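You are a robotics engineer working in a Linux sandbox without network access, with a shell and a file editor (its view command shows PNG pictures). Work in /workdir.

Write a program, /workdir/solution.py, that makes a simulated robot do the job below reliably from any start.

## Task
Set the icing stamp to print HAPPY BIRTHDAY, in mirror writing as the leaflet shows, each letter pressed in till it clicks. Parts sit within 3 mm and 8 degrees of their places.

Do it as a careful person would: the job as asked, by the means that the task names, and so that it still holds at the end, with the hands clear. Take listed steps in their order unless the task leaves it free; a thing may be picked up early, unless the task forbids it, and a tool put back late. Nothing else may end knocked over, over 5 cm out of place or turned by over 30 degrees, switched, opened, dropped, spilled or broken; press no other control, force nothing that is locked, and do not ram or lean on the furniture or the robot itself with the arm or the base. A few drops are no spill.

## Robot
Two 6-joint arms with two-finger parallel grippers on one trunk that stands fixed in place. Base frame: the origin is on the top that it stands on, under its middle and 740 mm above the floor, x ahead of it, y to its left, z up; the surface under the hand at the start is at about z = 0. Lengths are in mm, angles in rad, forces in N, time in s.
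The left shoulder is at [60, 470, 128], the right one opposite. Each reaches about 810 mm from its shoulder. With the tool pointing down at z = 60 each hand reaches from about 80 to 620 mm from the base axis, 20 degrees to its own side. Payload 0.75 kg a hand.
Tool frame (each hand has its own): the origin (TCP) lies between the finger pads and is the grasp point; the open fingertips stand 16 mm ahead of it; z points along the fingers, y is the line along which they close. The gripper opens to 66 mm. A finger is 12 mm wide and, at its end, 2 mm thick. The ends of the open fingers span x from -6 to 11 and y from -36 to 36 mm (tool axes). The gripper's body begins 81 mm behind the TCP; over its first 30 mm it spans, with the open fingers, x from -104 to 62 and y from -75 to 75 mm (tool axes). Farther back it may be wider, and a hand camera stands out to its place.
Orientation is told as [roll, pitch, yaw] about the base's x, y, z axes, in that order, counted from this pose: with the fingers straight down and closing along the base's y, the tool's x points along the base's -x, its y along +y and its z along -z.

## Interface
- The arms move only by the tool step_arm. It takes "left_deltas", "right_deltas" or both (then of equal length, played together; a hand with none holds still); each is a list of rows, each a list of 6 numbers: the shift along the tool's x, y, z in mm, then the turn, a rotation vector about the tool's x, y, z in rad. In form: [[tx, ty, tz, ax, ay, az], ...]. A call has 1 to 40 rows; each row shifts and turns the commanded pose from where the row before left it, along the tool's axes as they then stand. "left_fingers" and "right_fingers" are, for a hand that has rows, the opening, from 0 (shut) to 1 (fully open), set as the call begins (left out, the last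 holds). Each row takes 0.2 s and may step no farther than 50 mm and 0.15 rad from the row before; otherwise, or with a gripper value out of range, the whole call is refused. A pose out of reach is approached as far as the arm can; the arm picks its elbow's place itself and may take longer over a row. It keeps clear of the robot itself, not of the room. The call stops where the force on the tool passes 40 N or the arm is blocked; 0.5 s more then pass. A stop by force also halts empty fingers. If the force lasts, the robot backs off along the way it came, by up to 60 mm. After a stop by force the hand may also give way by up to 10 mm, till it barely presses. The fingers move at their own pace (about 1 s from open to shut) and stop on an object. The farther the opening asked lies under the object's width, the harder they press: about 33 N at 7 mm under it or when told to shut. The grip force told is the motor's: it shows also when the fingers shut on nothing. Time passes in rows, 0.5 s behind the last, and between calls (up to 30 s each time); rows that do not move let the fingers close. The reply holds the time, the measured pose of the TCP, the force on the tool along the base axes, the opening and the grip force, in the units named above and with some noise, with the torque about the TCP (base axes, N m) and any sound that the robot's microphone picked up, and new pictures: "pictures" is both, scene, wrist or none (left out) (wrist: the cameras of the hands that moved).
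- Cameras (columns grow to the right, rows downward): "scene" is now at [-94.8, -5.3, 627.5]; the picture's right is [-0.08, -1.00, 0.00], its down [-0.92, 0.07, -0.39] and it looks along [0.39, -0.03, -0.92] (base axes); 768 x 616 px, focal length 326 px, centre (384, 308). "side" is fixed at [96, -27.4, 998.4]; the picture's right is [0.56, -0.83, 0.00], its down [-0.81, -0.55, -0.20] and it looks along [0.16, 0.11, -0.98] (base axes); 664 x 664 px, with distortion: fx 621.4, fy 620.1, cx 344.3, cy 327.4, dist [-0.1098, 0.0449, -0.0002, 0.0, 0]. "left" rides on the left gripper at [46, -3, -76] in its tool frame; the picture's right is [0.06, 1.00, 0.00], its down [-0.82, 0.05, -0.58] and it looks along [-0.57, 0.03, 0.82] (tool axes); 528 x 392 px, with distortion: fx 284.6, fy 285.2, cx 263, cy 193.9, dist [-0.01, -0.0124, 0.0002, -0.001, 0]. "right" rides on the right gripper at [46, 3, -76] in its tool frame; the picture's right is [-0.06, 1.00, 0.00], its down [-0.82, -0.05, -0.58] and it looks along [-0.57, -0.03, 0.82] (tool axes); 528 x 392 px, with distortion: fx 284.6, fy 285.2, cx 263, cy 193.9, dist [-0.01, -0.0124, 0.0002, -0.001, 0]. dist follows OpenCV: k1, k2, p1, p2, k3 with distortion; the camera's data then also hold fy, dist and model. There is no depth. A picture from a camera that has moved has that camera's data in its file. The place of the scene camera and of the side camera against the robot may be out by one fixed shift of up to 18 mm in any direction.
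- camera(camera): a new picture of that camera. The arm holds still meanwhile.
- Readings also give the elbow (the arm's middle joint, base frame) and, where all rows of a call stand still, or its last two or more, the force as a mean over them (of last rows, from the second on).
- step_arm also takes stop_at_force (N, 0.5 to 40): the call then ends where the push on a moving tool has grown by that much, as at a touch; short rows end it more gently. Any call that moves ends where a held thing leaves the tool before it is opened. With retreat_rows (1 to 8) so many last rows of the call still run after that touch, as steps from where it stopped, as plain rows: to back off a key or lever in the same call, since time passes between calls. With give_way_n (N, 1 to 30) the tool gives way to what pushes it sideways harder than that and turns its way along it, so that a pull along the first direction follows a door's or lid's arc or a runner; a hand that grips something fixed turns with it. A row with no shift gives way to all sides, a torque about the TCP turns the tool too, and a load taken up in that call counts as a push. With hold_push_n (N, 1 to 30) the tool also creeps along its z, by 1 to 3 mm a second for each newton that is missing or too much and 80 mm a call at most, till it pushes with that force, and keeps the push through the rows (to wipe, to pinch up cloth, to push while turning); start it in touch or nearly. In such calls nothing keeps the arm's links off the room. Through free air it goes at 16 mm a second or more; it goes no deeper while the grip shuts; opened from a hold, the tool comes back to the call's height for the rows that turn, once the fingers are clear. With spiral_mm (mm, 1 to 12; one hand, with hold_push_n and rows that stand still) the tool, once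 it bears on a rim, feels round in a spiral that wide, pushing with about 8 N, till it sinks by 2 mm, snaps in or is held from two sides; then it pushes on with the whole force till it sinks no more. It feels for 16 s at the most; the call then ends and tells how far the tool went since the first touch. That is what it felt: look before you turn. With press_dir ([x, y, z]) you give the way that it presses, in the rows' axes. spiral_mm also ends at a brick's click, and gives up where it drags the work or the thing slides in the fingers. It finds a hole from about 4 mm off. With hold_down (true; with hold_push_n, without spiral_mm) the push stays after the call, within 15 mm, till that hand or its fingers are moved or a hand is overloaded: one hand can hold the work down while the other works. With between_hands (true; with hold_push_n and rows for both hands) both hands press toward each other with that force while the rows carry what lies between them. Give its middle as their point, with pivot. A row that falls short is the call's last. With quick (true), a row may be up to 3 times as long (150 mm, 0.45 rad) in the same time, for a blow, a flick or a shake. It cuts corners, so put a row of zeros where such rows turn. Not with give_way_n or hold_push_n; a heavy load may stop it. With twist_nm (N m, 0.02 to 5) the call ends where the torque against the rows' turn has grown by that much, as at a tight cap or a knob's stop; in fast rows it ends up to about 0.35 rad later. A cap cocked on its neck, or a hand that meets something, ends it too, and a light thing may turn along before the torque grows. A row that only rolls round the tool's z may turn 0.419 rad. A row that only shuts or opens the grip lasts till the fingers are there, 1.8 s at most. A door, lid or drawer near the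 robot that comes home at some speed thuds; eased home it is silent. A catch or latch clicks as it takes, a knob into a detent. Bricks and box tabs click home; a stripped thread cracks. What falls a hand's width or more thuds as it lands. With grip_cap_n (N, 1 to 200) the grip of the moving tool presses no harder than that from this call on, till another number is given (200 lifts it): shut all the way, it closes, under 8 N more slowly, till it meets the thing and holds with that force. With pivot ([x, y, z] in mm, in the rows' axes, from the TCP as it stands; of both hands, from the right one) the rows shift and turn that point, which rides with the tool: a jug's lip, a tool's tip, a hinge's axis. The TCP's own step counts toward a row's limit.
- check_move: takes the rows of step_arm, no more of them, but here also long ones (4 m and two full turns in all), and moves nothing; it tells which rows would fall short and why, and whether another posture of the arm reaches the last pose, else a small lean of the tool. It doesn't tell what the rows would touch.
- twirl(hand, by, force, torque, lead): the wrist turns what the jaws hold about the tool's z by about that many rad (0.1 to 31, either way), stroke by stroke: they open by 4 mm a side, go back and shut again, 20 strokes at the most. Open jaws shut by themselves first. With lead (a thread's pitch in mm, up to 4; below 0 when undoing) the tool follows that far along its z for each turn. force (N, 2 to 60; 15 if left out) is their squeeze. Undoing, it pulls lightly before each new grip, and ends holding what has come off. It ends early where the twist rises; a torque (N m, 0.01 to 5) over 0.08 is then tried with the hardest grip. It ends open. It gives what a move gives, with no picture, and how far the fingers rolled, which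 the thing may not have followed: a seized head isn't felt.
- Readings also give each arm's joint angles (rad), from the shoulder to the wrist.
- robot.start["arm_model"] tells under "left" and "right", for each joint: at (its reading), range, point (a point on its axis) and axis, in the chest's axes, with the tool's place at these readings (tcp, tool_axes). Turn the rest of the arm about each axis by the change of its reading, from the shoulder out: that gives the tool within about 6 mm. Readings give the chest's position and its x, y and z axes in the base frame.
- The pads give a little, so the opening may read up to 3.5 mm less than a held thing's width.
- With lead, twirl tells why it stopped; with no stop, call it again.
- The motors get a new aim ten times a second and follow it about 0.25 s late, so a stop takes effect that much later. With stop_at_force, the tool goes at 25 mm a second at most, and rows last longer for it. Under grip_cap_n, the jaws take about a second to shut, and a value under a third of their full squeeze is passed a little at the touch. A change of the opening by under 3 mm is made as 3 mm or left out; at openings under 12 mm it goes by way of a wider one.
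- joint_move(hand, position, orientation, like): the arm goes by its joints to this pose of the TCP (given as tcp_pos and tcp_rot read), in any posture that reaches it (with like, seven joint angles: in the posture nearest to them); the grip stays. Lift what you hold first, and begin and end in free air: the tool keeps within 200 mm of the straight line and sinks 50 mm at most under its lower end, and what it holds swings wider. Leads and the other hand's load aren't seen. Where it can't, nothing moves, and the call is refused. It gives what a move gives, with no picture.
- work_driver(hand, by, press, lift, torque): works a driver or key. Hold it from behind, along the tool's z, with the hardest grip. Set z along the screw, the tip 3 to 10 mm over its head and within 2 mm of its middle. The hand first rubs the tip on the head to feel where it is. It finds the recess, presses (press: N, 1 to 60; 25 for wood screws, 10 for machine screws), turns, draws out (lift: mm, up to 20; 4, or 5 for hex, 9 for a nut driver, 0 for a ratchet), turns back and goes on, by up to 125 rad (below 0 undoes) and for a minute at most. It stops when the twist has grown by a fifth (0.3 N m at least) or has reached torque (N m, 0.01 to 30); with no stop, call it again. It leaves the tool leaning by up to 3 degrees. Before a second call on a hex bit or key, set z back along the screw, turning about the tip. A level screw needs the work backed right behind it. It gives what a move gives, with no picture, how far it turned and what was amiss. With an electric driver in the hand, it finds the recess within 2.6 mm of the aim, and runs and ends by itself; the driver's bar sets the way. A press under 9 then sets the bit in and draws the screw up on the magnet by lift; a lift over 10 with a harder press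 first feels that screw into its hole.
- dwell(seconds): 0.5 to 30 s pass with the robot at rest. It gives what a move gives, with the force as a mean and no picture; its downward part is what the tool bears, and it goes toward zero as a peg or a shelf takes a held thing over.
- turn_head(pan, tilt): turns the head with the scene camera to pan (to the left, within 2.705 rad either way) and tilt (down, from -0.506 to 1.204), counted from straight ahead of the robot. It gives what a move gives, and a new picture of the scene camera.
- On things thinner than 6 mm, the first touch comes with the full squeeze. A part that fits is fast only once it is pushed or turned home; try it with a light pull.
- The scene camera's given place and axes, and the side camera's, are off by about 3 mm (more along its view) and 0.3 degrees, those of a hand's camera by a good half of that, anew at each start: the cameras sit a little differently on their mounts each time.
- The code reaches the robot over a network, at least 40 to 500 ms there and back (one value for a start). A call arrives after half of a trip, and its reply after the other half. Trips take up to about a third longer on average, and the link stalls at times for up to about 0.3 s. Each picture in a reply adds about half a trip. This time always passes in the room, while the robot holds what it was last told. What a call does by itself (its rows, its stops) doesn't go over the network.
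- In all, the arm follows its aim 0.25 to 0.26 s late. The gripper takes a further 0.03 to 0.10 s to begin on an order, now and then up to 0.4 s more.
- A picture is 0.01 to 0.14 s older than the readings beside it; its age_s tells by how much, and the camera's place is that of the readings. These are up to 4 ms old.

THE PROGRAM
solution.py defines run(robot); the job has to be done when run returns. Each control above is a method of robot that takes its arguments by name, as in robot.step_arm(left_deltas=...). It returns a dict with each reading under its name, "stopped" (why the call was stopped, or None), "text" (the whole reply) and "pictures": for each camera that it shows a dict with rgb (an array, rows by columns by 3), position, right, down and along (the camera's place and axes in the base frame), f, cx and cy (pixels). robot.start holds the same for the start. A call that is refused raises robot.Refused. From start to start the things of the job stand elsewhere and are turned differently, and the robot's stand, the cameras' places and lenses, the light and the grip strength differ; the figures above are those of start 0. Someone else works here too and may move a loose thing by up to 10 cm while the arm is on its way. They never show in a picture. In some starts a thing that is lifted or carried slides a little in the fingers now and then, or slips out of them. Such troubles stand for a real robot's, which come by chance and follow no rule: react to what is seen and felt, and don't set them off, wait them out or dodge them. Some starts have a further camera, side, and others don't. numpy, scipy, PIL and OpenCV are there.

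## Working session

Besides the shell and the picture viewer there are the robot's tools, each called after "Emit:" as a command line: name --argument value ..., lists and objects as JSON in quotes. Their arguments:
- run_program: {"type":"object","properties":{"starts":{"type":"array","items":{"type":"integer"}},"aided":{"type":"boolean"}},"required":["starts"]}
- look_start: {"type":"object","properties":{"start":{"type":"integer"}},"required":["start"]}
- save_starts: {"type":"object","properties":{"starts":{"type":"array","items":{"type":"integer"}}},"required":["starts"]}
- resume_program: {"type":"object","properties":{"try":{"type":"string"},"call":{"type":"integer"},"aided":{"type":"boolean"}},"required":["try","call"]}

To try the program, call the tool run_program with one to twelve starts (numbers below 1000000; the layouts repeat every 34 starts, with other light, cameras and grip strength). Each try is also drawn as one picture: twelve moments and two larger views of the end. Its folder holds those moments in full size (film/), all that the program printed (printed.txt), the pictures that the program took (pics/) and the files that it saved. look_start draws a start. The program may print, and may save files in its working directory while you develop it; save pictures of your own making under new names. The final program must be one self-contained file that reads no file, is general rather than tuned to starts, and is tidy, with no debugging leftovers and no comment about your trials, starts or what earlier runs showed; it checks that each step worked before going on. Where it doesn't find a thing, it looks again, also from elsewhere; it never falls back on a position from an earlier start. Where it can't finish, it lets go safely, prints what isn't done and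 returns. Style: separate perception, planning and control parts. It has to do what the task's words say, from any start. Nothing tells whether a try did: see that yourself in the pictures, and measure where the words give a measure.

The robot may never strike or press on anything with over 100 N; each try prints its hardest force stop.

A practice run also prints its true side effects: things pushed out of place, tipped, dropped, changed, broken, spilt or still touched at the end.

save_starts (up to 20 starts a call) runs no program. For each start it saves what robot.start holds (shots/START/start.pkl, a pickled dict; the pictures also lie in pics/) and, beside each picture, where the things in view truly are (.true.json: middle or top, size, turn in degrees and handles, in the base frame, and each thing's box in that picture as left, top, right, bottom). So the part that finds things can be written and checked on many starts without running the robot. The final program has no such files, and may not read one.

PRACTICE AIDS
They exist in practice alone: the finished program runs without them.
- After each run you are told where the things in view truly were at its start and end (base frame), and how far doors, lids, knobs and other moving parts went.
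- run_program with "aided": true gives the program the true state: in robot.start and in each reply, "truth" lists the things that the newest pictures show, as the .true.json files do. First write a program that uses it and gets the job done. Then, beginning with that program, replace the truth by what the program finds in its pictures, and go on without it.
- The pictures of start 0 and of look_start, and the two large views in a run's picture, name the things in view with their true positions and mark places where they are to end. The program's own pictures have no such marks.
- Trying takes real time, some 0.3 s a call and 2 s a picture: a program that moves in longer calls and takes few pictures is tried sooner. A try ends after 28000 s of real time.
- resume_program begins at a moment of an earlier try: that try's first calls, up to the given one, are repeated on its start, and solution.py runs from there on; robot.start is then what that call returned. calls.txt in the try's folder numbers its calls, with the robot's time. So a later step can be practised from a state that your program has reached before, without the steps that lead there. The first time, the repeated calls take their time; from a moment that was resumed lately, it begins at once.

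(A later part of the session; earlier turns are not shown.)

View /workdir/runs/009_start10/film/11_77s.png

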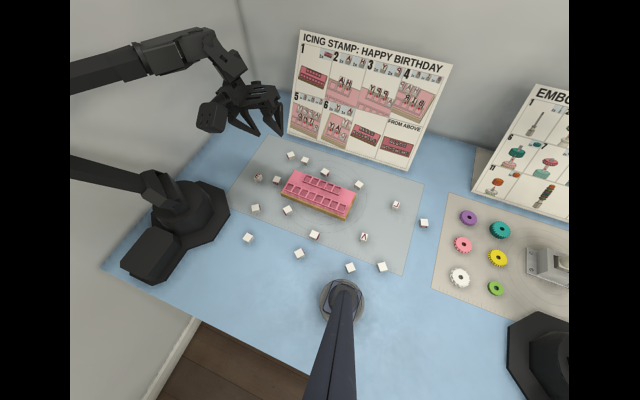

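```bash
cd /workdir && ls && wc -l src/*.py && cat src/a_head.py
```

```text
build.py
c1.py
c2.py
cams0.pkl
crop.py
dev.py
dev_tail.py
e1.py
e2.py
e3.py
kin0.py
lib.py
mont.py
pics
runs
s1.py
s2.py
shots
sim_plan.py
solution.py
src
start0
t1.py
t10.py
t11.py
t12.py
t13.py
t2.py
t3.py
t4.py
t5.py
t6.py
t7.py
t8.py
t9.py
t9b.py
trace.txt
truths.py
v
  231 src/a_head.py
  441 src/b_percep.py
   36 src/c_calib.py
  379 src/d_plan.py
  118 src/f_arm.py
  204 src/g_job.py
 1409 total
"""Sets an icing stamp to print HAPPY BIRTHDAY.

Loose letter tiles are found in the pictures, stood upright, read, and pressed
into their sockets in the order of the leaflet. The file has four parts:
geometry and models, perception, planning, control.
"""
from dataclasses import dataclass, field
from functools import cached_property
from itertools import islice, product

import cv2
import numpy as np
from scipy.ndimage import median_filter
from scipy.optimize import least_squares
from scipy.spatial.transform import Rotation

# =============================================================================
# Geometry and models (mm, rad; a pose is a 4 x 4 matrix)
# =============================================================================
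X, Y, Z = np.eye(3)
DEG = np.pi / 180


def frame(rotation=np.eye(3), origin=(0, 0, 0)):
    pose = np.eye(4)
    pose[:3, :3], pose[:3, 3] = rotation, origin
    return pose


def inverse(pose):
    return frame(pose[:3, :3].T, -pose[:3, 3] @ pose[:3, :3])


def apply(pose, points):
    return np.asarray(points) @ pose[:3, :3].T + pose[:3, 3]


def shifted(pose, shift):
    return frame(pose[:3, :3], pose[:3, 3] + shift)


def rot_x(angle):
    c, s = np.cos(angle), np.sin(angle)
    return np.array([[1, 0, 0], [0, c, -s], [0, s, c]])


def rot_y(angle):
    c, s = np.cos(angle), np.sin(angle)
    return np.array([[c, 0, s], [0, 1, 0], [-s, 0, c]])


def rot_z(angle):
    c, s = np.cos(angle), np.sin(angle)
    return np.array([[c, -s, 0], [s, c, 0], [0, 0, 1]])


def from_rotvec(vector):
    return cv2.Rodrigues(np.array(vector, float))[0]


def to_rotvec(rotation):
    return Rotation.from_matrix(rotation).as_rotvec()


def difference(pose, reference):
    """Turn and shift that take `reference` to `pose`, along the outer axes."""
    return np.r_[to_rotvec(pose[:3, :3] @ reference[:3, :3].T), pose[:3, 3] - reference[:3, 3]]


def distance(a, b):
    return float(np.linalg.norm(a[:3, 3] - b[:3, 3]))


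def heading(vector):
    return float(np.arctan2(vector[1], vector[0]))


def wrap(angle):
    return (angle + np.pi) % (2 * np.pi) - np.pi


def unit(vectors):
    return vectors / (np.linalg.norm(vectors, axis=-1, keepdims=True) + 1e-9)


# The stamp's frame lies on the table under its middle, y toward the short row.
# Seen from above, the text runs from +x to -x: mirror writing.
ROWS = (("HAPPY", 24.0), ("BIRTHDAY", -24.0))
TEXT = "".join(word for word, _ in ROWS)
SOCKETS = np.array([[((len(word) - 1) / 2 - i) * 23.0, y] for word, y in ROWS for i in range(len(word))])
MOUTH = np.array([9.05, 10.75])
RIM = 33.0
FLOOR = 25.0
STAMP_HALF = np.array([102.0, 46.0])
PLATE_HALF = np.array([96.0, 40.0])

# A tile's frame lies in the middle of its body, the letter on +z, its head toward +y.
TILE_HALF = np.array([8.0, 10.0, 10.0])
TILE_ROUND = 0.6
LETTER_HALF = np.array([6.3, 8.6])
LETTER_HEIGHT = 2.4
STROKE_RADIUS = 1.25
BOWL = [(-3.8, 7.3), (0.5, 7.3), (3.5, 6.1), (5, 3.1), (3.5, 0.1), (0.5, -1.1), (-3.8, -1.1)]
STEM = [(-3.8, -7.3), (-3.8, 7.3)]
FONT = {
    "A": [[(-5.2, -7.3), (0, 7.3), (5.2, -7.3)], [(-3.4, -2.5), (3.4, -2.5)]],
    "B": [STEM, [(-3.8, 7.3), (1, 7.3), (3.4, 6.3), (4.3, 3.8), (3.4, 1.3), (1, 0.3), (-3.8, 0.3)],
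          [(1, 0.3), (4, -0.9), (5, -3.5), (4, -6.2), (1, -7.3), (-3.8, -7.3)]],
    "D": [STEM, [(-3.8, 7.3), (-0.2, 7.3), (3.2, 5.8), (5, 1.8), (5, -1.8), (3.2, -5.8), (-0.2, -7.3), (-3.8, -7.3)]],
    "E": [[(4.5, 7.3), (-3.8, 7.3), (-3.8, -7.3), (4.5, -7.3)], [(-3.8, 0), (3, 0)]],
    "H": [[(-4.4, -7.3), (-4.4, 7.3)], [(4.4, -7.3), (4.4, 7.3)], [(-4.4, 0), (4.4, 0)]],
    "I": [[(0, -7.3), (0, 7.3)], [(-2.6, 7.3), (2.6, 7.3)], [(-2.6, -7.3), (2.6, -7.3)]],
    "L": [[(-3.8, 7.3), (-3.8, -7.3), (4.5, -7.3)]],
    "P": [STEM, BOWL],
    "R": [STEM, BOWL, [(0.3, -1.1), (5, -7.3)]],
    "T": [[(0, -7.3), (0, 7.3)], [(-5.2, 7.3), (5.2, 7.3)]],
    "V": [[(-5.2, 7.3), (0, -7.3), (5.2, 7.3)]],
    "Y": [[(-5.2, 7.3), (0, 0), (5.2, 7.3)], [(0, 0), (0, -7.3)]],
}
REVERSIBLE = "HI"
HALF_TURN = frame(rot_z(np.pi))

# Tool frame: the middle of the fingers' ends, and the outline of an open finger.
TIP = np.array([4.0, 0.0, 16.0])
TIP_HALF_WIDTH = 5.1
FULL_OPENING = 66.0
FINGER_OUTLINE = np.array([[12.1, 40.3, 0], [9.1, 32.9, 16], [-1.1, 32.8, 16], [-8.2, 35.0, 0]])
TOOL_DOWN = np.diag([-1.0, 1.0, -1.0])



class Linkage:
    """Closed-form kinematics of one arm: waist, shoulder, elbow, forearm roll, wrist pitch, wrist roll."""
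    UPPER_ARM, CRANK = float(np.hypot(59.55, 300)), float(np.arctan2(59.55, 300))
    FOREARM, HAND = 300.0, 199.8
    FLANGE = np.array([[0.0, 0, 1], [0, 1, 0], [-1, 0, 0]])
    REACH = 597.0
    LOW = np.array([-2.2, -1.68, 0.3, -2.0, 0.25, -2.93])
    HIGH = np.array([2.2, 1.12, 2.95, 2.0, 2.11, 2.93])

    def __init__(self, side):
        self.shoulder = np.array([60.0, 470.0 if side == "left" else -470.0, 128.0])

    def chain(self, angles):
        """The elbow's and the wrist's places and the tool's pose."""
        waist = rot_z(angles[0])
        elbow = self.shoulder + waist @ rot_y(angles[1] + self.CRANK) @ Z * self.UPPER_ARM
        forearm = waist @ rot_y(angles[1] + angles[2] - np.pi / 2)
        wrist = elbow + forearm[:, 0] * self.FOREARM
        rotation = forearm @ rot_x(angles[3]) @ rot_y(angles[4]) @ rot_x(angles[5]) @ self.FLANGE
        return elbow, wrist, frame(rotation, wrist + rotation[:, 2] * self.HAND)

    def tool(self, angles):
        return self.chain(angles)[2]

    def crank(self, angles):
        """The corner of the upper arm, which stands out behind the elbow."""
        return self.shoulder + rot_z(angles[0]) @ rot_y(angles[1]) @ Z * 300

    def wrist_from_shoulder(self, pose):
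        return pose[:3, 3] - pose[:3, 2] * self.HAND - self.shoulder

    def solve(self, pose):
        """Joint angles for a tool pose, with the elbow up; limits are not heeded."""
        wrist = self.wrist_from_shoulder(pose)
        a, b, span = self.UPPER_ARM, self.FOREARM, np.linalg.norm(wrist)
        at_shoulder = np.arccos(np.clip((a * a + span * span - b * b) / (2 * a * span), -1, 1))
        at_elbow = np.arccos(np.clip((a * a + b * b - span * span) / (2 * a * b), -1, 1))
        waist = heading(wrist)
        shoulder = np.arctan2(np.hypot(*wrist[:2]), wrist[2]) - at_shoulder - self.CRANK
        elbow = np.pi - at_elbow + self.CRANK
        m = (rot_z(waist) @ rot_y(shoulder + elbow - np.pi / 2)).T @ pose[:3, :3] @ self.FLANGE.T
        return np.array([waist, shoulder, elbow, np.arctan2(m[1, 0], -m[2, 0]),
                         np.arccos(np.clip(m[0, 0], -1, 1)), np.arctan2(m[0, 1], m[0, 2])])

    def reaches(self, pose):
        """Whether a pose lies well inside the arm's reach and its joints' limits."""
        if np.linalg.norm(self.wrist_from_shoulder(pose)) > self.REACH + 1e-3:
            return False
        angles = self.solve(pose)
        return bool((angles > self.LOW).all() and (angles < self.HIGH).all())

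    def drawn_in(self, pose):
        """A pose, moved level toward the shoulder as far as it is out of reach."""
        wrist = self.wrist_from_shoulder(pose)
        excess = np.hypot(*wrist[:2]) - np.sqrt(max(self.REACH ** 2 - wrist[2] ** 2, 0))
        return shifted(pose, -max(excess, 0) * unit(wrist * [1, 1, 0]))


def socket_pose(index, lift=0.0):
    """The pose of a tile in its socket, or `lift` higher, in the stamp's frame."""
    return frame(origin=(*SOCKETS[index], FLOOR + TILE_HALF[2] + lift))


def rest_height(rotation):
    """Height of a tile's middle over the surface that it rests on."""
    return float(abs(rotation[2]) @ TILE_HALF + (LETTER_HEIGHT if rotation[2, 2] < -0.9 else 0))


def levelled(pose, level=0.0):
    """A tile's pose once it has come to rest on the face that is nearest to the bottom."""
    axis = abs(pose[2, :3]).argmax()
    up = pose[:3, axis] * np.sign(pose[2, axis])
    rotation = from_rotvec(unit(np.cross(up, Z)) * np.arccos(min(up[2], 1))) @ pose[:3, :3]
    return frame(rotation, (*pose[:2, 3], level + rest_height(rotation)))


def laid_flat(pose):
    return frame(rot_z(heading(pose[:3, 0])), (*pose[:2, 3], 0))


def is_upright(pose):
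    return pose[2, 2] > 0.8


def hand_points(opening):
    """Points on the gripper's surface in the tool frame: the fingers' and the body's."""
    rises = [0, 4, 8, 12, 16, 23, 30, 38, 46, 56, 66, 77]
    known = [0, 16, 46, 56, 88]
    fingers = []
    for rise in rises:
        back, front = np.interp(rise, known, [-1.1, -8.2, -21, -26, -26]), np.interp(rise, known, [9.1, 12.1, 25, 30, 30])
        inner, outer = np.interp(rise, known, [0, 1, 3, 4, 4]), np.interp(rise, known, [2, 8, 21, 23, 24])
        for x, y, side in product(np.linspace(back, front, 3), (inner, outer), (-1, 1)):
            fingers.append([x, side * (opening / 2 + y), TIP[2] - rise])
    rail = product((-20, 20), np.linspace(-75, 75, 13), (-72, -97))
    camera = product((33, 46, 62), (-12, 0, 12), (-70, -92))
    outline = [(-35, -84), (-50, -84), (-66, -85), (-82, -86), (-100, -87), (-105, -100), (-110, -113), (-100, -140)]
    bracket = [(x, y, z) for x, z in outline for y in np.linspace(-29, 29, 5)]
    return np.array(fingers), np.array([*rail, *camera, *bracket], float)
```

```bash
cd /workdir && cat src/b_percep.py
```

```text
# =============================================================================
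# Perception
# =============================================================================
def sample(image, pixels):
    """Bilinear values of an image at an array of pixels; zero outside of it."""
    shape = pixels.shape[:-1]
    grid = pixels.reshape(-1, shape[-1], 2).astype(np.float32)
    values = cv2.remap(image, grid, None, cv2.INTER_LINEAR, borderMode=cv2.BORDER_CONSTANT, borderValue=0)
    return values.reshape(shape + image.shape[2:])


def blur(image, sigma):
    return cv2.GaussianBlur(image, (0, 0), sigma)


def disc(size):
    return cv2.getStructuringElement(cv2.MORPH_ELLIPSE, (size, size))


def ground_grid(xs, ys, z):
    """Points of a level plane; rows follow ys and columns xs."""
    x, y = np.meshgrid(xs, ys)
    return np.stack([x, y, np.full(x.shape, float(z))], -1)


def stated_camera_pose(picture):
    u, _, vt = np.linalg.svd(np.column_stack([picture["right"], picture["down"], picture["along"]]))
    return frame(u @ vt, picture["position"])


class View:
    """A picture with its lens, the camera's pose and the colour maps made from it."""

    def __init__(self, picture, pose):
        self.rgb = blur(np.asarray(picture["rgb"], np.float32), 0.6)
        self.pose = pose
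        self.focal = np.array([picture["f"], picture.get("fy", picture["f"])], float)
        self.centre = np.array([picture["cx"], picture["cy"]], float)
        self.dist = np.array(picture.get("dist", [0] * 5), float)

    def project(self, points):
        local = (np.asarray(points) - self.pose[:3, 3]) @ self.pose[:3, :3]
        depth = np.maximum(local[..., 2], 1e-3)
        x, y = local[..., 0] / depth, local[..., 1] / depth
        r2 = np.minimum(x * x + y * y, 2.5)
        k1, k2, p1, p2, k3 = self.dist
        gain = 1 + r2 * (k1 + r2 * (k2 + r2 * k3))
        bent = [x * gain + 2 * p1 * x * y + p2 * (r2 + 2 * x * x), y * gain + 2 * p2 * x * y + p1 * (r2 + 2 * y * y)]
        return np.stack(bent, -1) * self.focal + self.centre

    def rays(self, pixels):
        matrix = np.array([[self.focal[0], 0, self.centre[0]], [0, self.focal[1], self.centre[1]], [0, 0, 1]])
        flat = cv2.undistortPoints(np.asarray(pixels, float).reshape(-1, 1, 2), matrix, self.dist)[:, 0]
        return unit(np.c_[flat, np.ones(len(flat))] @ self.pose[:3, :3].T)

    def on_level(self, pixels, z):
        rays = self.rays(pixels)
        return self.pose[:3, 3] + rays * ((z - self.pose[2, 3]) / rays[:, 2])[:, None]

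    def scale_at(self, point):
        """Pixels to the millimetre at a point."""
        return self.focal[0] / max((point - self.pose[:3, 3]) @ self.pose[:3, 2], 1.0)

    def shows(self, points):
        """Which points fall into the picture and are not behind a dark part of the robot."""
        return sample(self.lit, self.project(np.atleast_2d(points))) > 0.5

    @cached_property
    def white(self):
        return float(np.percentile(self.rgb[::4, ::4].max(2), 95))

    @cached_property
    def redness(self):
        return (self.rgb[..., 0] - self.rgb[..., 1]) / (self.rgb[..., 0] + self.rgb[..., 1] + 30)

    @cached_property
    def lit(self):
        return ((self.rgb.max(2) > 0.36 * self.white) | (self.redness > 0.17)).astype(np.float32)

    @cached_property
    def pink(self):
        return ((self.redness > 0.115) & (self.rgb[..., 2] > 0.92 * self.rgb[..., 1])).astype(np.float32)

    @cached_property
    def tones(self):
        """Brightness and two colour differences, weighted so that equal steps count alike."""
        mix = np.array([[0.33, 0.34, 0.33], [1.1, 0.0, -1.1], [0.4, -0.4, 0.0]], np.float32)
        return cv2.transform(self.rgb, mix) / np.float32(self.white)


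# ---- Fitting a model's edges to a picture -----------------------------------
@dataclass
class Edges:
    """Points on a model's edges, with `response(view, pixels)` peaking where a profile crosses such an edge."""
    points: np.ndarray
    tangents: np.ndarray
    response: object


@dataclass
class Fit:
    pose: np.ndarray
    matched: int
    expected: int
    covariance: np.ndarray

    @property
    def share(self):
        return self.matched / max(self.expected, 1)


PROFILE_STEP = 0.5


def slope(profiles):
    return np.gradient(profiles, PROFILE_STEP, axis=1)


def any_step(view, pixels):
    inside = sample(np.ones(view.rgb.shape[:2], np.float32), pixels).min(1, keepdims=True) > 0.99
    return np.linalg.norm(slope(sample(view.tones, pixels)), axis=2) * inside / 0.02


def step_to_bright(view, pixels):
    return slope(sample(view.tones, pixels)[..., 0]) / 0.05


def step_to_rim(view, pixels):
    green = sample(view.rgb, pixels)[..., 1]
    on_plate = sample(view.pink, pixels).min(1, keepdims=True) > 0.5
    return slope(green) / (green.mean(1, keepdims=True) + 10) * on_plate / 0.035


def edge_pixels(view, pose, edges):
    """Where the edge points fall in the picture, and the normals there (to the right of each tangent)."""
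    pixels = view.project(apply(pose, edges.points))
    along = unit(view.project(apply(pose, edges.points + 0.3 * edges.tangents)) - pixels)
    return pixels, np.c_[-along[:, 1], along[:, 0]]


def snap(view, pose, edges, radius):
    """The nearest strong edge across each model point: its pixel, the normal and a weight."""
    pixels, normals = edge_pixels(view, pose, edges)
    offsets = np.arange(-radius - PROFILE_STEP, radius + 1.5 * PROFILE_STEP, PROFILE_STEP)
    value = edges.response(view, pixels[:, None] + offsets[:, None] * normals[:, None])
    left, middle, right = value[:, :-2], value[:, 1:-1], value[:, 2:]
    peaks = np.where((middle >= left) & (middle > right) & (middle > 0.6), middle, 0)
    merit = peaks / (peaks + 2) * np.exp(-0.5 * (offsets[1:-1] / radius) ** 2)
    best = (np.arange(len(pixels)), merit.argmax(1))
    curve = np.minimum(left[best] - 2 * middle[best] + right[best], -1e-6)
    fine = np.clip(0.5 * (left[best] - right[best]) / curve, -0.5, 0.5)
    found = pixels + (offsets[1:-1][best[1]] + fine * PROFILE_STEP)[:, None] * normals
    return found, normals, peaks[best] / (peaks[best] + 1)


def fit_pose(view, start, model, spread, radii, axes=np.eye(3)):
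    """Moves a pose till the edges of `model(pose)` lie on the picture's.

    `spread` is how far the pose may be from `start`: three turns and three shifts along `axes`.
    """
    both = np.kron(np.eye(2), axes)
    pose, prior = start, both @ np.diag(np.asarray(spread, float) ** -2) @ both.T
    for radius in radii:
        groups = model(pose)
        points = np.vstack([edges.points for edges in groups])
        found, normals, trust = map(np.concatenate, zip(*(snap(view, pose, edges, radius) for edges in groups)))
        for _ in range(3):
            world = apply(pose, points)
            pixels = view.project(world)
            miss = ((found - pixels) * normals).sum(1)
            pull = np.stack([((view.project(world + 0.01 * axis) - pixels) * normals).sum(1) * 100
                             for axis in (X, Y, Z)], 1)
            jacobian = np.c_[np.cross(world - pose[:3, 3], pull), pull]
            weight = trust / (1 + (miss / (0.3 * radius)) ** 2) / 0.4 ** 2
            information = jacobian.T @ (jacobian * weight[:, None]) + prior
            step = np.linalg.solve(information, jacobian.T @ (weight * miss) - prior @ difference(pose, start))
            pose = frame(from_rotvec(step[:3]) @ pose[:3, :3], pose[:3, 3] + step[3:])
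    hit = (trust > 0) & (abs(miss) < 0.9)
    return Fit(pose, int(hit.sum()), int((hit | view.shows(world)).sum()), np.linalg.inv(information))


def line_edges(lines, count, response, inset=0.14):
    lines = np.asarray(lines, float)
    fractions = np.linspace(inset, 1 - inset, count)[None, :, None]
    span = (lines[:, 1] - lines[:, 0])[:, None]
    points = lines[:, :1] + fractions * span
    return Edges(points.reshape(-1, 3), np.repeat(unit(span[:, 0]), count, 0), response)


def best_shift(view, pose, groups, reach):
    """The shift in the picture, up to `reach` pixels, at which the edges respond most, and that response."""
    offsets = np.arange(-reach, reach + 1.0)
    shifts = np.stack(np.meshgrid(offsets, offsets), -1).reshape(-1, 2)
    total, count = np.zeros(len(shifts)), 0
    for edges in groups:
        pixels, normals = edge_pixels(view, pose, edges)
        extent = int(1.42 * reach) + 2
        steps = np.arange(-extent, extent + PROFILE_STEP, PROFILE_STEP)
        value = np.maximum(edges.response(view, pixels[:, None] + steps[:, None] * normals[:, None]), 0)
        index = np.rint((normals @ shifts.T + extent) / PROFILE_STEP).astype(int)
        total += np.take_along_axis(value / (value + 2), index, 1).sum(0)
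        count += len(pixels)
    return shifts[total.argmax()], total.max() / count


def slid(view, pose, shift):
    """A pose moved across the line of sight by a shift in pixels."""
    origin = pose[:3, 3]
    ray = view.rays(view.project(origin) + shift)[0]
    return frame(pose[:3, :3], view.pose[:3, 3] + ray * np.linalg.norm(origin - view.pose[:3, 3]))


# ---- The fingers ------------------------------------------------------------
def fit_fingers(view):
    """Pose of the open fingers in a view whose camera pose is given in the tool frame."""
    one = list(zip(FINGER_OUTLINE[:-1], FINGER_OUTLINE[1:]))
    other = [(b * [1, -1, 1], a * [1, -1, 1]) for a, b in one]
    groups = [line_edges(one + other, 10, step_to_bright, 0.2)]
    start = slid(view, frame(), best_shift(view, frame(), groups, 14)[0])
    return fit_pose(view, start, lambda _: groups, [0.002] * 3 + [4] * 3, (6, 4, 3, 2))


# ---- The stamp --------------------------------------------------------------
def mouth_edges(sockets):
    corners = MOUTH * np.array([[-1, -1], [1, -1], [1, 1], [-1, 1], [-1, -1]])
    lines = [[(*(centre + a), RIM), (*(centre + b), RIM)] for centre in sockets for a, b in zip(corners, corners[1:])]
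    return line_edges(lines, 5, step_to_rim)


def stamp_pattern(yaw):
    """Bright rims with dark insides, and the plate, as seen from above at one pixel a millimetre."""
    span = np.arange(-110.0, 111.0)
    local = ground_grid(span, span, 0) @ rot_z(yaw)
    outside = np.min([(abs(local[..., :2] - centre) - MOUTH).max(2) for centre in SOCKETS], 0)
    rims = ((outside > 0) & (outside < 2.5)).astype(np.float32) - ((outside < 0) & (outside > -3))
    return rims, (abs(local[..., :2]) < PLATE_HALF).all(2).astype(np.float32)


def search_stamp(view, centre, yaws, reach, rises=(0,)):
    """The level pose near `centre` at which the stamp's pattern matches best, and its score (1 is perfect)."""
    span = np.arange(-110.0 - reach, 111.0 + reach)
    patterns = [stamp_pattern(yaw) for yaw in yaws]
    best = (-np.inf, None)
    for rise in rises:
        pixels = view.project(ground_grid(centre[0] + span, centre[1] + span, RIM + rise))
        pink, green = sample(view.pink, pixels), np.log(sample(view.rgb, pixels)[..., 1] + 10)
        core = (cv2.erode(pink, np.ones((3, 3))) > 0.9).astype(np.float32)
        relief = np.clip((green - blur(green * core, 3) / (blur(core, 3) + 1e-3)) / 0.08, -1, 1) * core
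        colour = pink - (1 - pink) * sample(view.lit, pixels)
        for yaw, (rims, plate) in zip(yaws, patterns):
            match = cv2.matchTemplate(relief, rims, cv2.TM_CCORR) + 0.4 * cv2.matchTemplate(colour, plate, cv2.TM_CCORR)
            _, peak, _, (column, row) = cv2.minMaxLoc(match / (abs(rims).sum() + 0.4 * plate.sum()))
            if peak > best[0]:
                best = (peak, frame(rot_z(yaw), (centre[0] + column - reach, centre[1] + row - reach, rise)))
    return best


def find_stamp(view):
    """The stamp anywhere on the table, or None."""
    xs, ys = np.arange(-60.0, 640.0, 2), np.arange(-300.0, 640.0, 2)
    pink = sample(view.pink, view.project(ground_grid(xs, ys, RIM))) > 0.5
    count, labels, stats, _ = cv2.connectedComponentsWithStats(pink.astype(np.uint8))
    best = (0.35, None)
    for label in range(1, count):
        if not 5000 < 4 * stats[label, cv2.CC_STAT_AREA] < 30000:
            continue
        rows, columns = np.nonzero(labels == label)
        centre, (long, short), angle = cv2.minAreaRect(np.c_[xs[columns], ys[rows]].astype(np.float32))
        yaw = angle * DEG + (np.pi / 2 if long < short else 0)
        yaws = [yaw + half + turn * DEG for half in (0, np.pi) for turn in np.arange(-4, 4.1, 1)]
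        best = max(best, search_stamp(view, centre, yaws, 20, (-14, 0, 14)), key=lambda found: found[0])
    return best[1]


def fit_stamp(view, guess, spread, radii, seated=()):
    """Fits the mouths of the empty sockets; the pose turns about the middle of the rims."""
    edges = mouth_edges([centre for index, centre in enumerate(SOCKETS) if index not in seated])
    edges.points[:, 2] -= RIM
    fit = fit_pose(view, guess @ frame(origin=RIM * Z), lambda _: [edges], spread, radii)
    fit.pose = fit.pose @ frame(origin=-RIM * Z)
    return fit


# ---- The table as a whole ---------------------------------------------------
def find_leaflets(view):
    """Foot lines (x, lowest y, highest y) of the boards that stand at the back of the table."""
    xs, ys = np.arange(350.0, 620.0, 2), np.arange(-520.0, 620.0, 2)
    tones = np.log(sample(view.rgb, view.project(ground_grid(xs, ys, 0))) + 10)
    steps = tones[:, 8:] - tones[:, :-8]
    rise = np.minimum(steps[..., 0], steps[..., 0] - steps[..., 2])
    foot = median_filter(rise, (21, 1)) > 0.13
    foot &= np.cumsum(foot, 1) < 8
    count, labels = cv2.connectedComponents(foot.astype(np.uint8))
    lines = []
    for label in range(1, count):
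        rows, columns = np.nonzero(labels == label)
        if np.ptp(ys[rows]) > 60:
            lines.append((float(np.median(xs[columns + 4])), ys[rows].min(), ys[rows].max()))
    return lines


def find_tile_spots(view):
    """Middles (x, y) of the small white things on the table."""
    step, level = 1.5, 14.0
    xs, ys = np.arange(-30.0, 680.0, step), np.arange(-290.0, 600.0, step)
    pixels = view.project(ground_grid(xs, ys, level))
    colours = np.log(sample(view.rgb, pixels) + 10)
    letters = cv2.morphologyEx(np.maximum(colours[..., 0] - colours[..., 1], 0), cv2.MORPH_TOPHAT, disc(17))
    pale = blur(cv2.morphologyEx(colours.min(2) + 1.8 * np.maximum(letters - 0.03, 0), cv2.MORPH_CLOSE, disc(5)), 2)
    turns = np.linspace(0, 2 * np.pi, 24, endpoint=False)
    ring = np.c_[np.cos(turns), np.sin(turns)] * 22 / step
    peaks = (pale >= cv2.dilate(pale, np.ones((15, 15)))) & (pale > np.log(0.5 * view.white))
    spots = []
    for row, column in zip(*np.nonzero(peaks)):
        around = np.percentile(sample(pale, ring + [column, row]), 80)
        if pale[row, column] - around < 0.07:
            continue
        top, left = max(row - 16, 0), max(column - 16, 0)
        patch = pale[top:row + 17, left:column + 17] > (pale[row, column] + around) / 2
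        labels = cv2.connectedComponents(patch.astype(np.uint8))[1]
        rows, columns = np.nonzero(labels == labels[row - top, column - left])
        spot = np.array([xs[0], ys[0]]) + step * np.array([left + columns.mean(), top + rows.mean()])
        fits = 60 < len(rows) * step ** 2 < 800 and max(np.ptp(rows), np.ptp(columns)) * step < 40
        if fits and all(np.linalg.norm(spot - other) > 14 for other in spots):
            spots.append(spot)
    return spots


# ---- Tiles ------------------------------------------------------------------
RESTING = [0.7 * DEG, 0.7 * DEG, 6 * DEG, 4, 4, 1.5]


def tile_edges(view, pose, half=TILE_HALF, count=7):
    """The edges of a rounded box that the camera can see."""
    eye = apply(inverse(pose), view.pose[:3, 3])
    core = half - TILE_ROUND
    lines = []
    for along, first, second in ((0, 1, 2), (1, 2, 0), (2, 0, 1)):
        for signs in product((-1, 1), repeat=2):
            normals = np.eye(3)[[first, second]] * np.array(signs)[:, None]
            middle = normals.sum(0) * core
            facing = normals @ unit(eye - middle)
            if facing.max() < 0.1:
                continue
            outward = unit(normals.sum(0))
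            if facing.min() < 0.1:
                outward = unit(np.cross(eye - middle, np.eye(3)[along]))
                outward *= np.sign(outward @ normals[facing.argmin()])
            reach = np.eye(3)[along] * half
            lines.append([middle + TILE_ROUND * outward + side * reach for side in (-1, 1)])
    return line_edges(lines, count, any_step)


def hits_box(eye, rays, low, high):
    """Distance along each ray to a box, infinite where it misses."""
    a, b = (low - eye) / (rays + 1e-9), (high - eye) / (rays + 1e-9)
    enter, leave = np.minimum(a, b).max(-1), np.maximum(a, b).min(-1)
    return np.where(enter < leave, enter, np.inf)


def letter_evidence(view, poses):
    """For each pose of one tile, how well the red in the picture agrees with where its letter would show."""
    centre = poses[0][:3, 3]
    span = np.arange(-21, 21.1, 0.5) * view.scale_at(centre)
    pixels = view.project(centre) + np.stack(np.meshgrid(span, span), -1)
    plain = np.median(sample(view.redness, pixels[34:51, 34:51]).clip(None, 0.06))
    red = np.clip((sample(view.redness, pixels).ravel() - plain - 0.03) / 0.1, 0, 1)
    rays = view.rays(pixels)
    scores = []
    for pose in poses:
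        eye, local = apply(inverse(pose), view.pose[:3, 3]), rays @ pose[:3, :3]
        body = hits_box(eye, local, -TILE_HALF, TILE_HALF)
        low, high = np.r_[-LETTER_HALF, TILE_HALF[2]], np.r_[LETTER_HALF, TILE_HALF[2] + LETTER_HEIGHT]
        shown = hits_box(eye, local, low, high) < body
        near = hits_box(eye, local, low - [1, 1, 0], high + 1) < body + 1
        scores.append(0.25 * (red[near].sum() - 0.2 * max(shown.sum() - 4 * red[near].sum(), 0)))
    return np.array(scores)


def find_resting_tile(view, near, reach=10.0, level=0.0):
    """The body of a tile that rests within `reach` of a point, or None; the side of its letter is left open."""
    pixels = int(np.ceil((reach + 3) * view.scale_at(np.r_[near[:2], level + 10])))
    trials = []
    for rest, yaws in ((rot_y(np.pi / 2), np.arange(0, 90, 6)), (np.eye(3), np.arange(0, 180, 6))):
        guesses = []
        for yaw in yaws * DEG:
            pose = frame(rot_z(yaw) @ rest, (near[0], near[1], level + rest_height(rest)))
            shift, response = best_shift(view, pose, [tile_edges(view, pose, count=5)], pixels)
            origin = view.on_level(view.project(pose[:3, 3]) + shift, pose[2, 3])[0]
            guesses.append((response, frame(pose[:3, :3], origin)))
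        trials += [pose for _, pose in sorted(guesses, key=lambda guess: -guess[0])[:2]]
    fits = [fit_tile(view, pose, [DEG, DEG, 0.2, 9, 9, 1.0], 0) for pose in trials]
    return max(filter(None, fits), key=lambda fit: tile_contrast(view, fit.pose) + 0.5 * fit.share, default=None)


def tile_contrast(view, pose):
    return best_shift(view, pose, [tile_edges(view, pose)], 0)[1]


def fit_tile(view, guess, spread, reach, axes=np.eye(3)):
    """Fits a tile that shows within `reach` millimetres of where it is expected, or gives None."""
    pixels = int(reach * view.scale_at(guess[:3, 3]))
    start = slid(view, guess, best_shift(view, guess, [tile_edges(view, guess)], pixels)[0])
    fit = fit_pose(view, start, lambda pose: [tile_edges(view, pose)], spread, (3, 2.5, 2, 1.5), axes)
    good = fit.share > 0.6 and fit.matched >= 20 and tile_contrast(view, fit.pose) > 0.3
    return fit if good else None


def letter_sides(pose):
    """The four poses in which a tile's body looks the same, with the letter on different faces."""
    return [pose @ frame(rot_x(quarter * np.pi / 2)) for quarter in range(4)]


def glyph(letter, xs, ys):
    """A mirrored letter as seen from above."""
    points = ground_grid(-xs, ys, 0)[..., :2]
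    gap = np.full(points.shape[:2], np.inf)
    for stroke in FONT[letter]:
        for a, b in zip(np.array(stroke[:-1]), np.array(stroke[1:])):
            part = np.clip((points - a) @ (b - a) / ((b - a) @ (b - a)), 0, 1)
            gap = np.minimum(gap, np.linalg.norm(points - a - part[..., None] * (b - a), axis=2))
    return np.clip((STROKE_RADIUS - gap) / 0.9 + 0.6, 0, 1).astype(np.float32)


def read_letter(view, pose):
    """The letter on a tile's face and the tile's pose with its head toward +y, or None if it is not plain."""
    xs, ys = np.arange(-8.5, 8.6, 0.25), np.arange(-10.5, 10.6, 0.25)
    face = ground_grid(xs, ys, TILE_HALF[2] + LETTER_HEIGHT / 2)
    scores = {}
    for turned in (False, True):
        ink = sample(view.redness, view.project(apply(pose @ HALF_TURN if turned else pose, face)))
        for letter in FONT:
            if not (turned and letter in REVERSIBLE):
                match = cv2.matchTemplate(ink, glyph(letter, xs[6:-6], ys[6:-6]), cv2.TM_CCOEFF_NORMED)
                scores[letter, turned] = float(match.max())
    first, second = sorted(scores, key=scores.get, reverse=True)[:2]
    if scores[first] < 0.7 or scores[first] - scores[second] < 0.03:
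        return None
    return first[0], pose @ HALF_TURN if first[1] else pose
```

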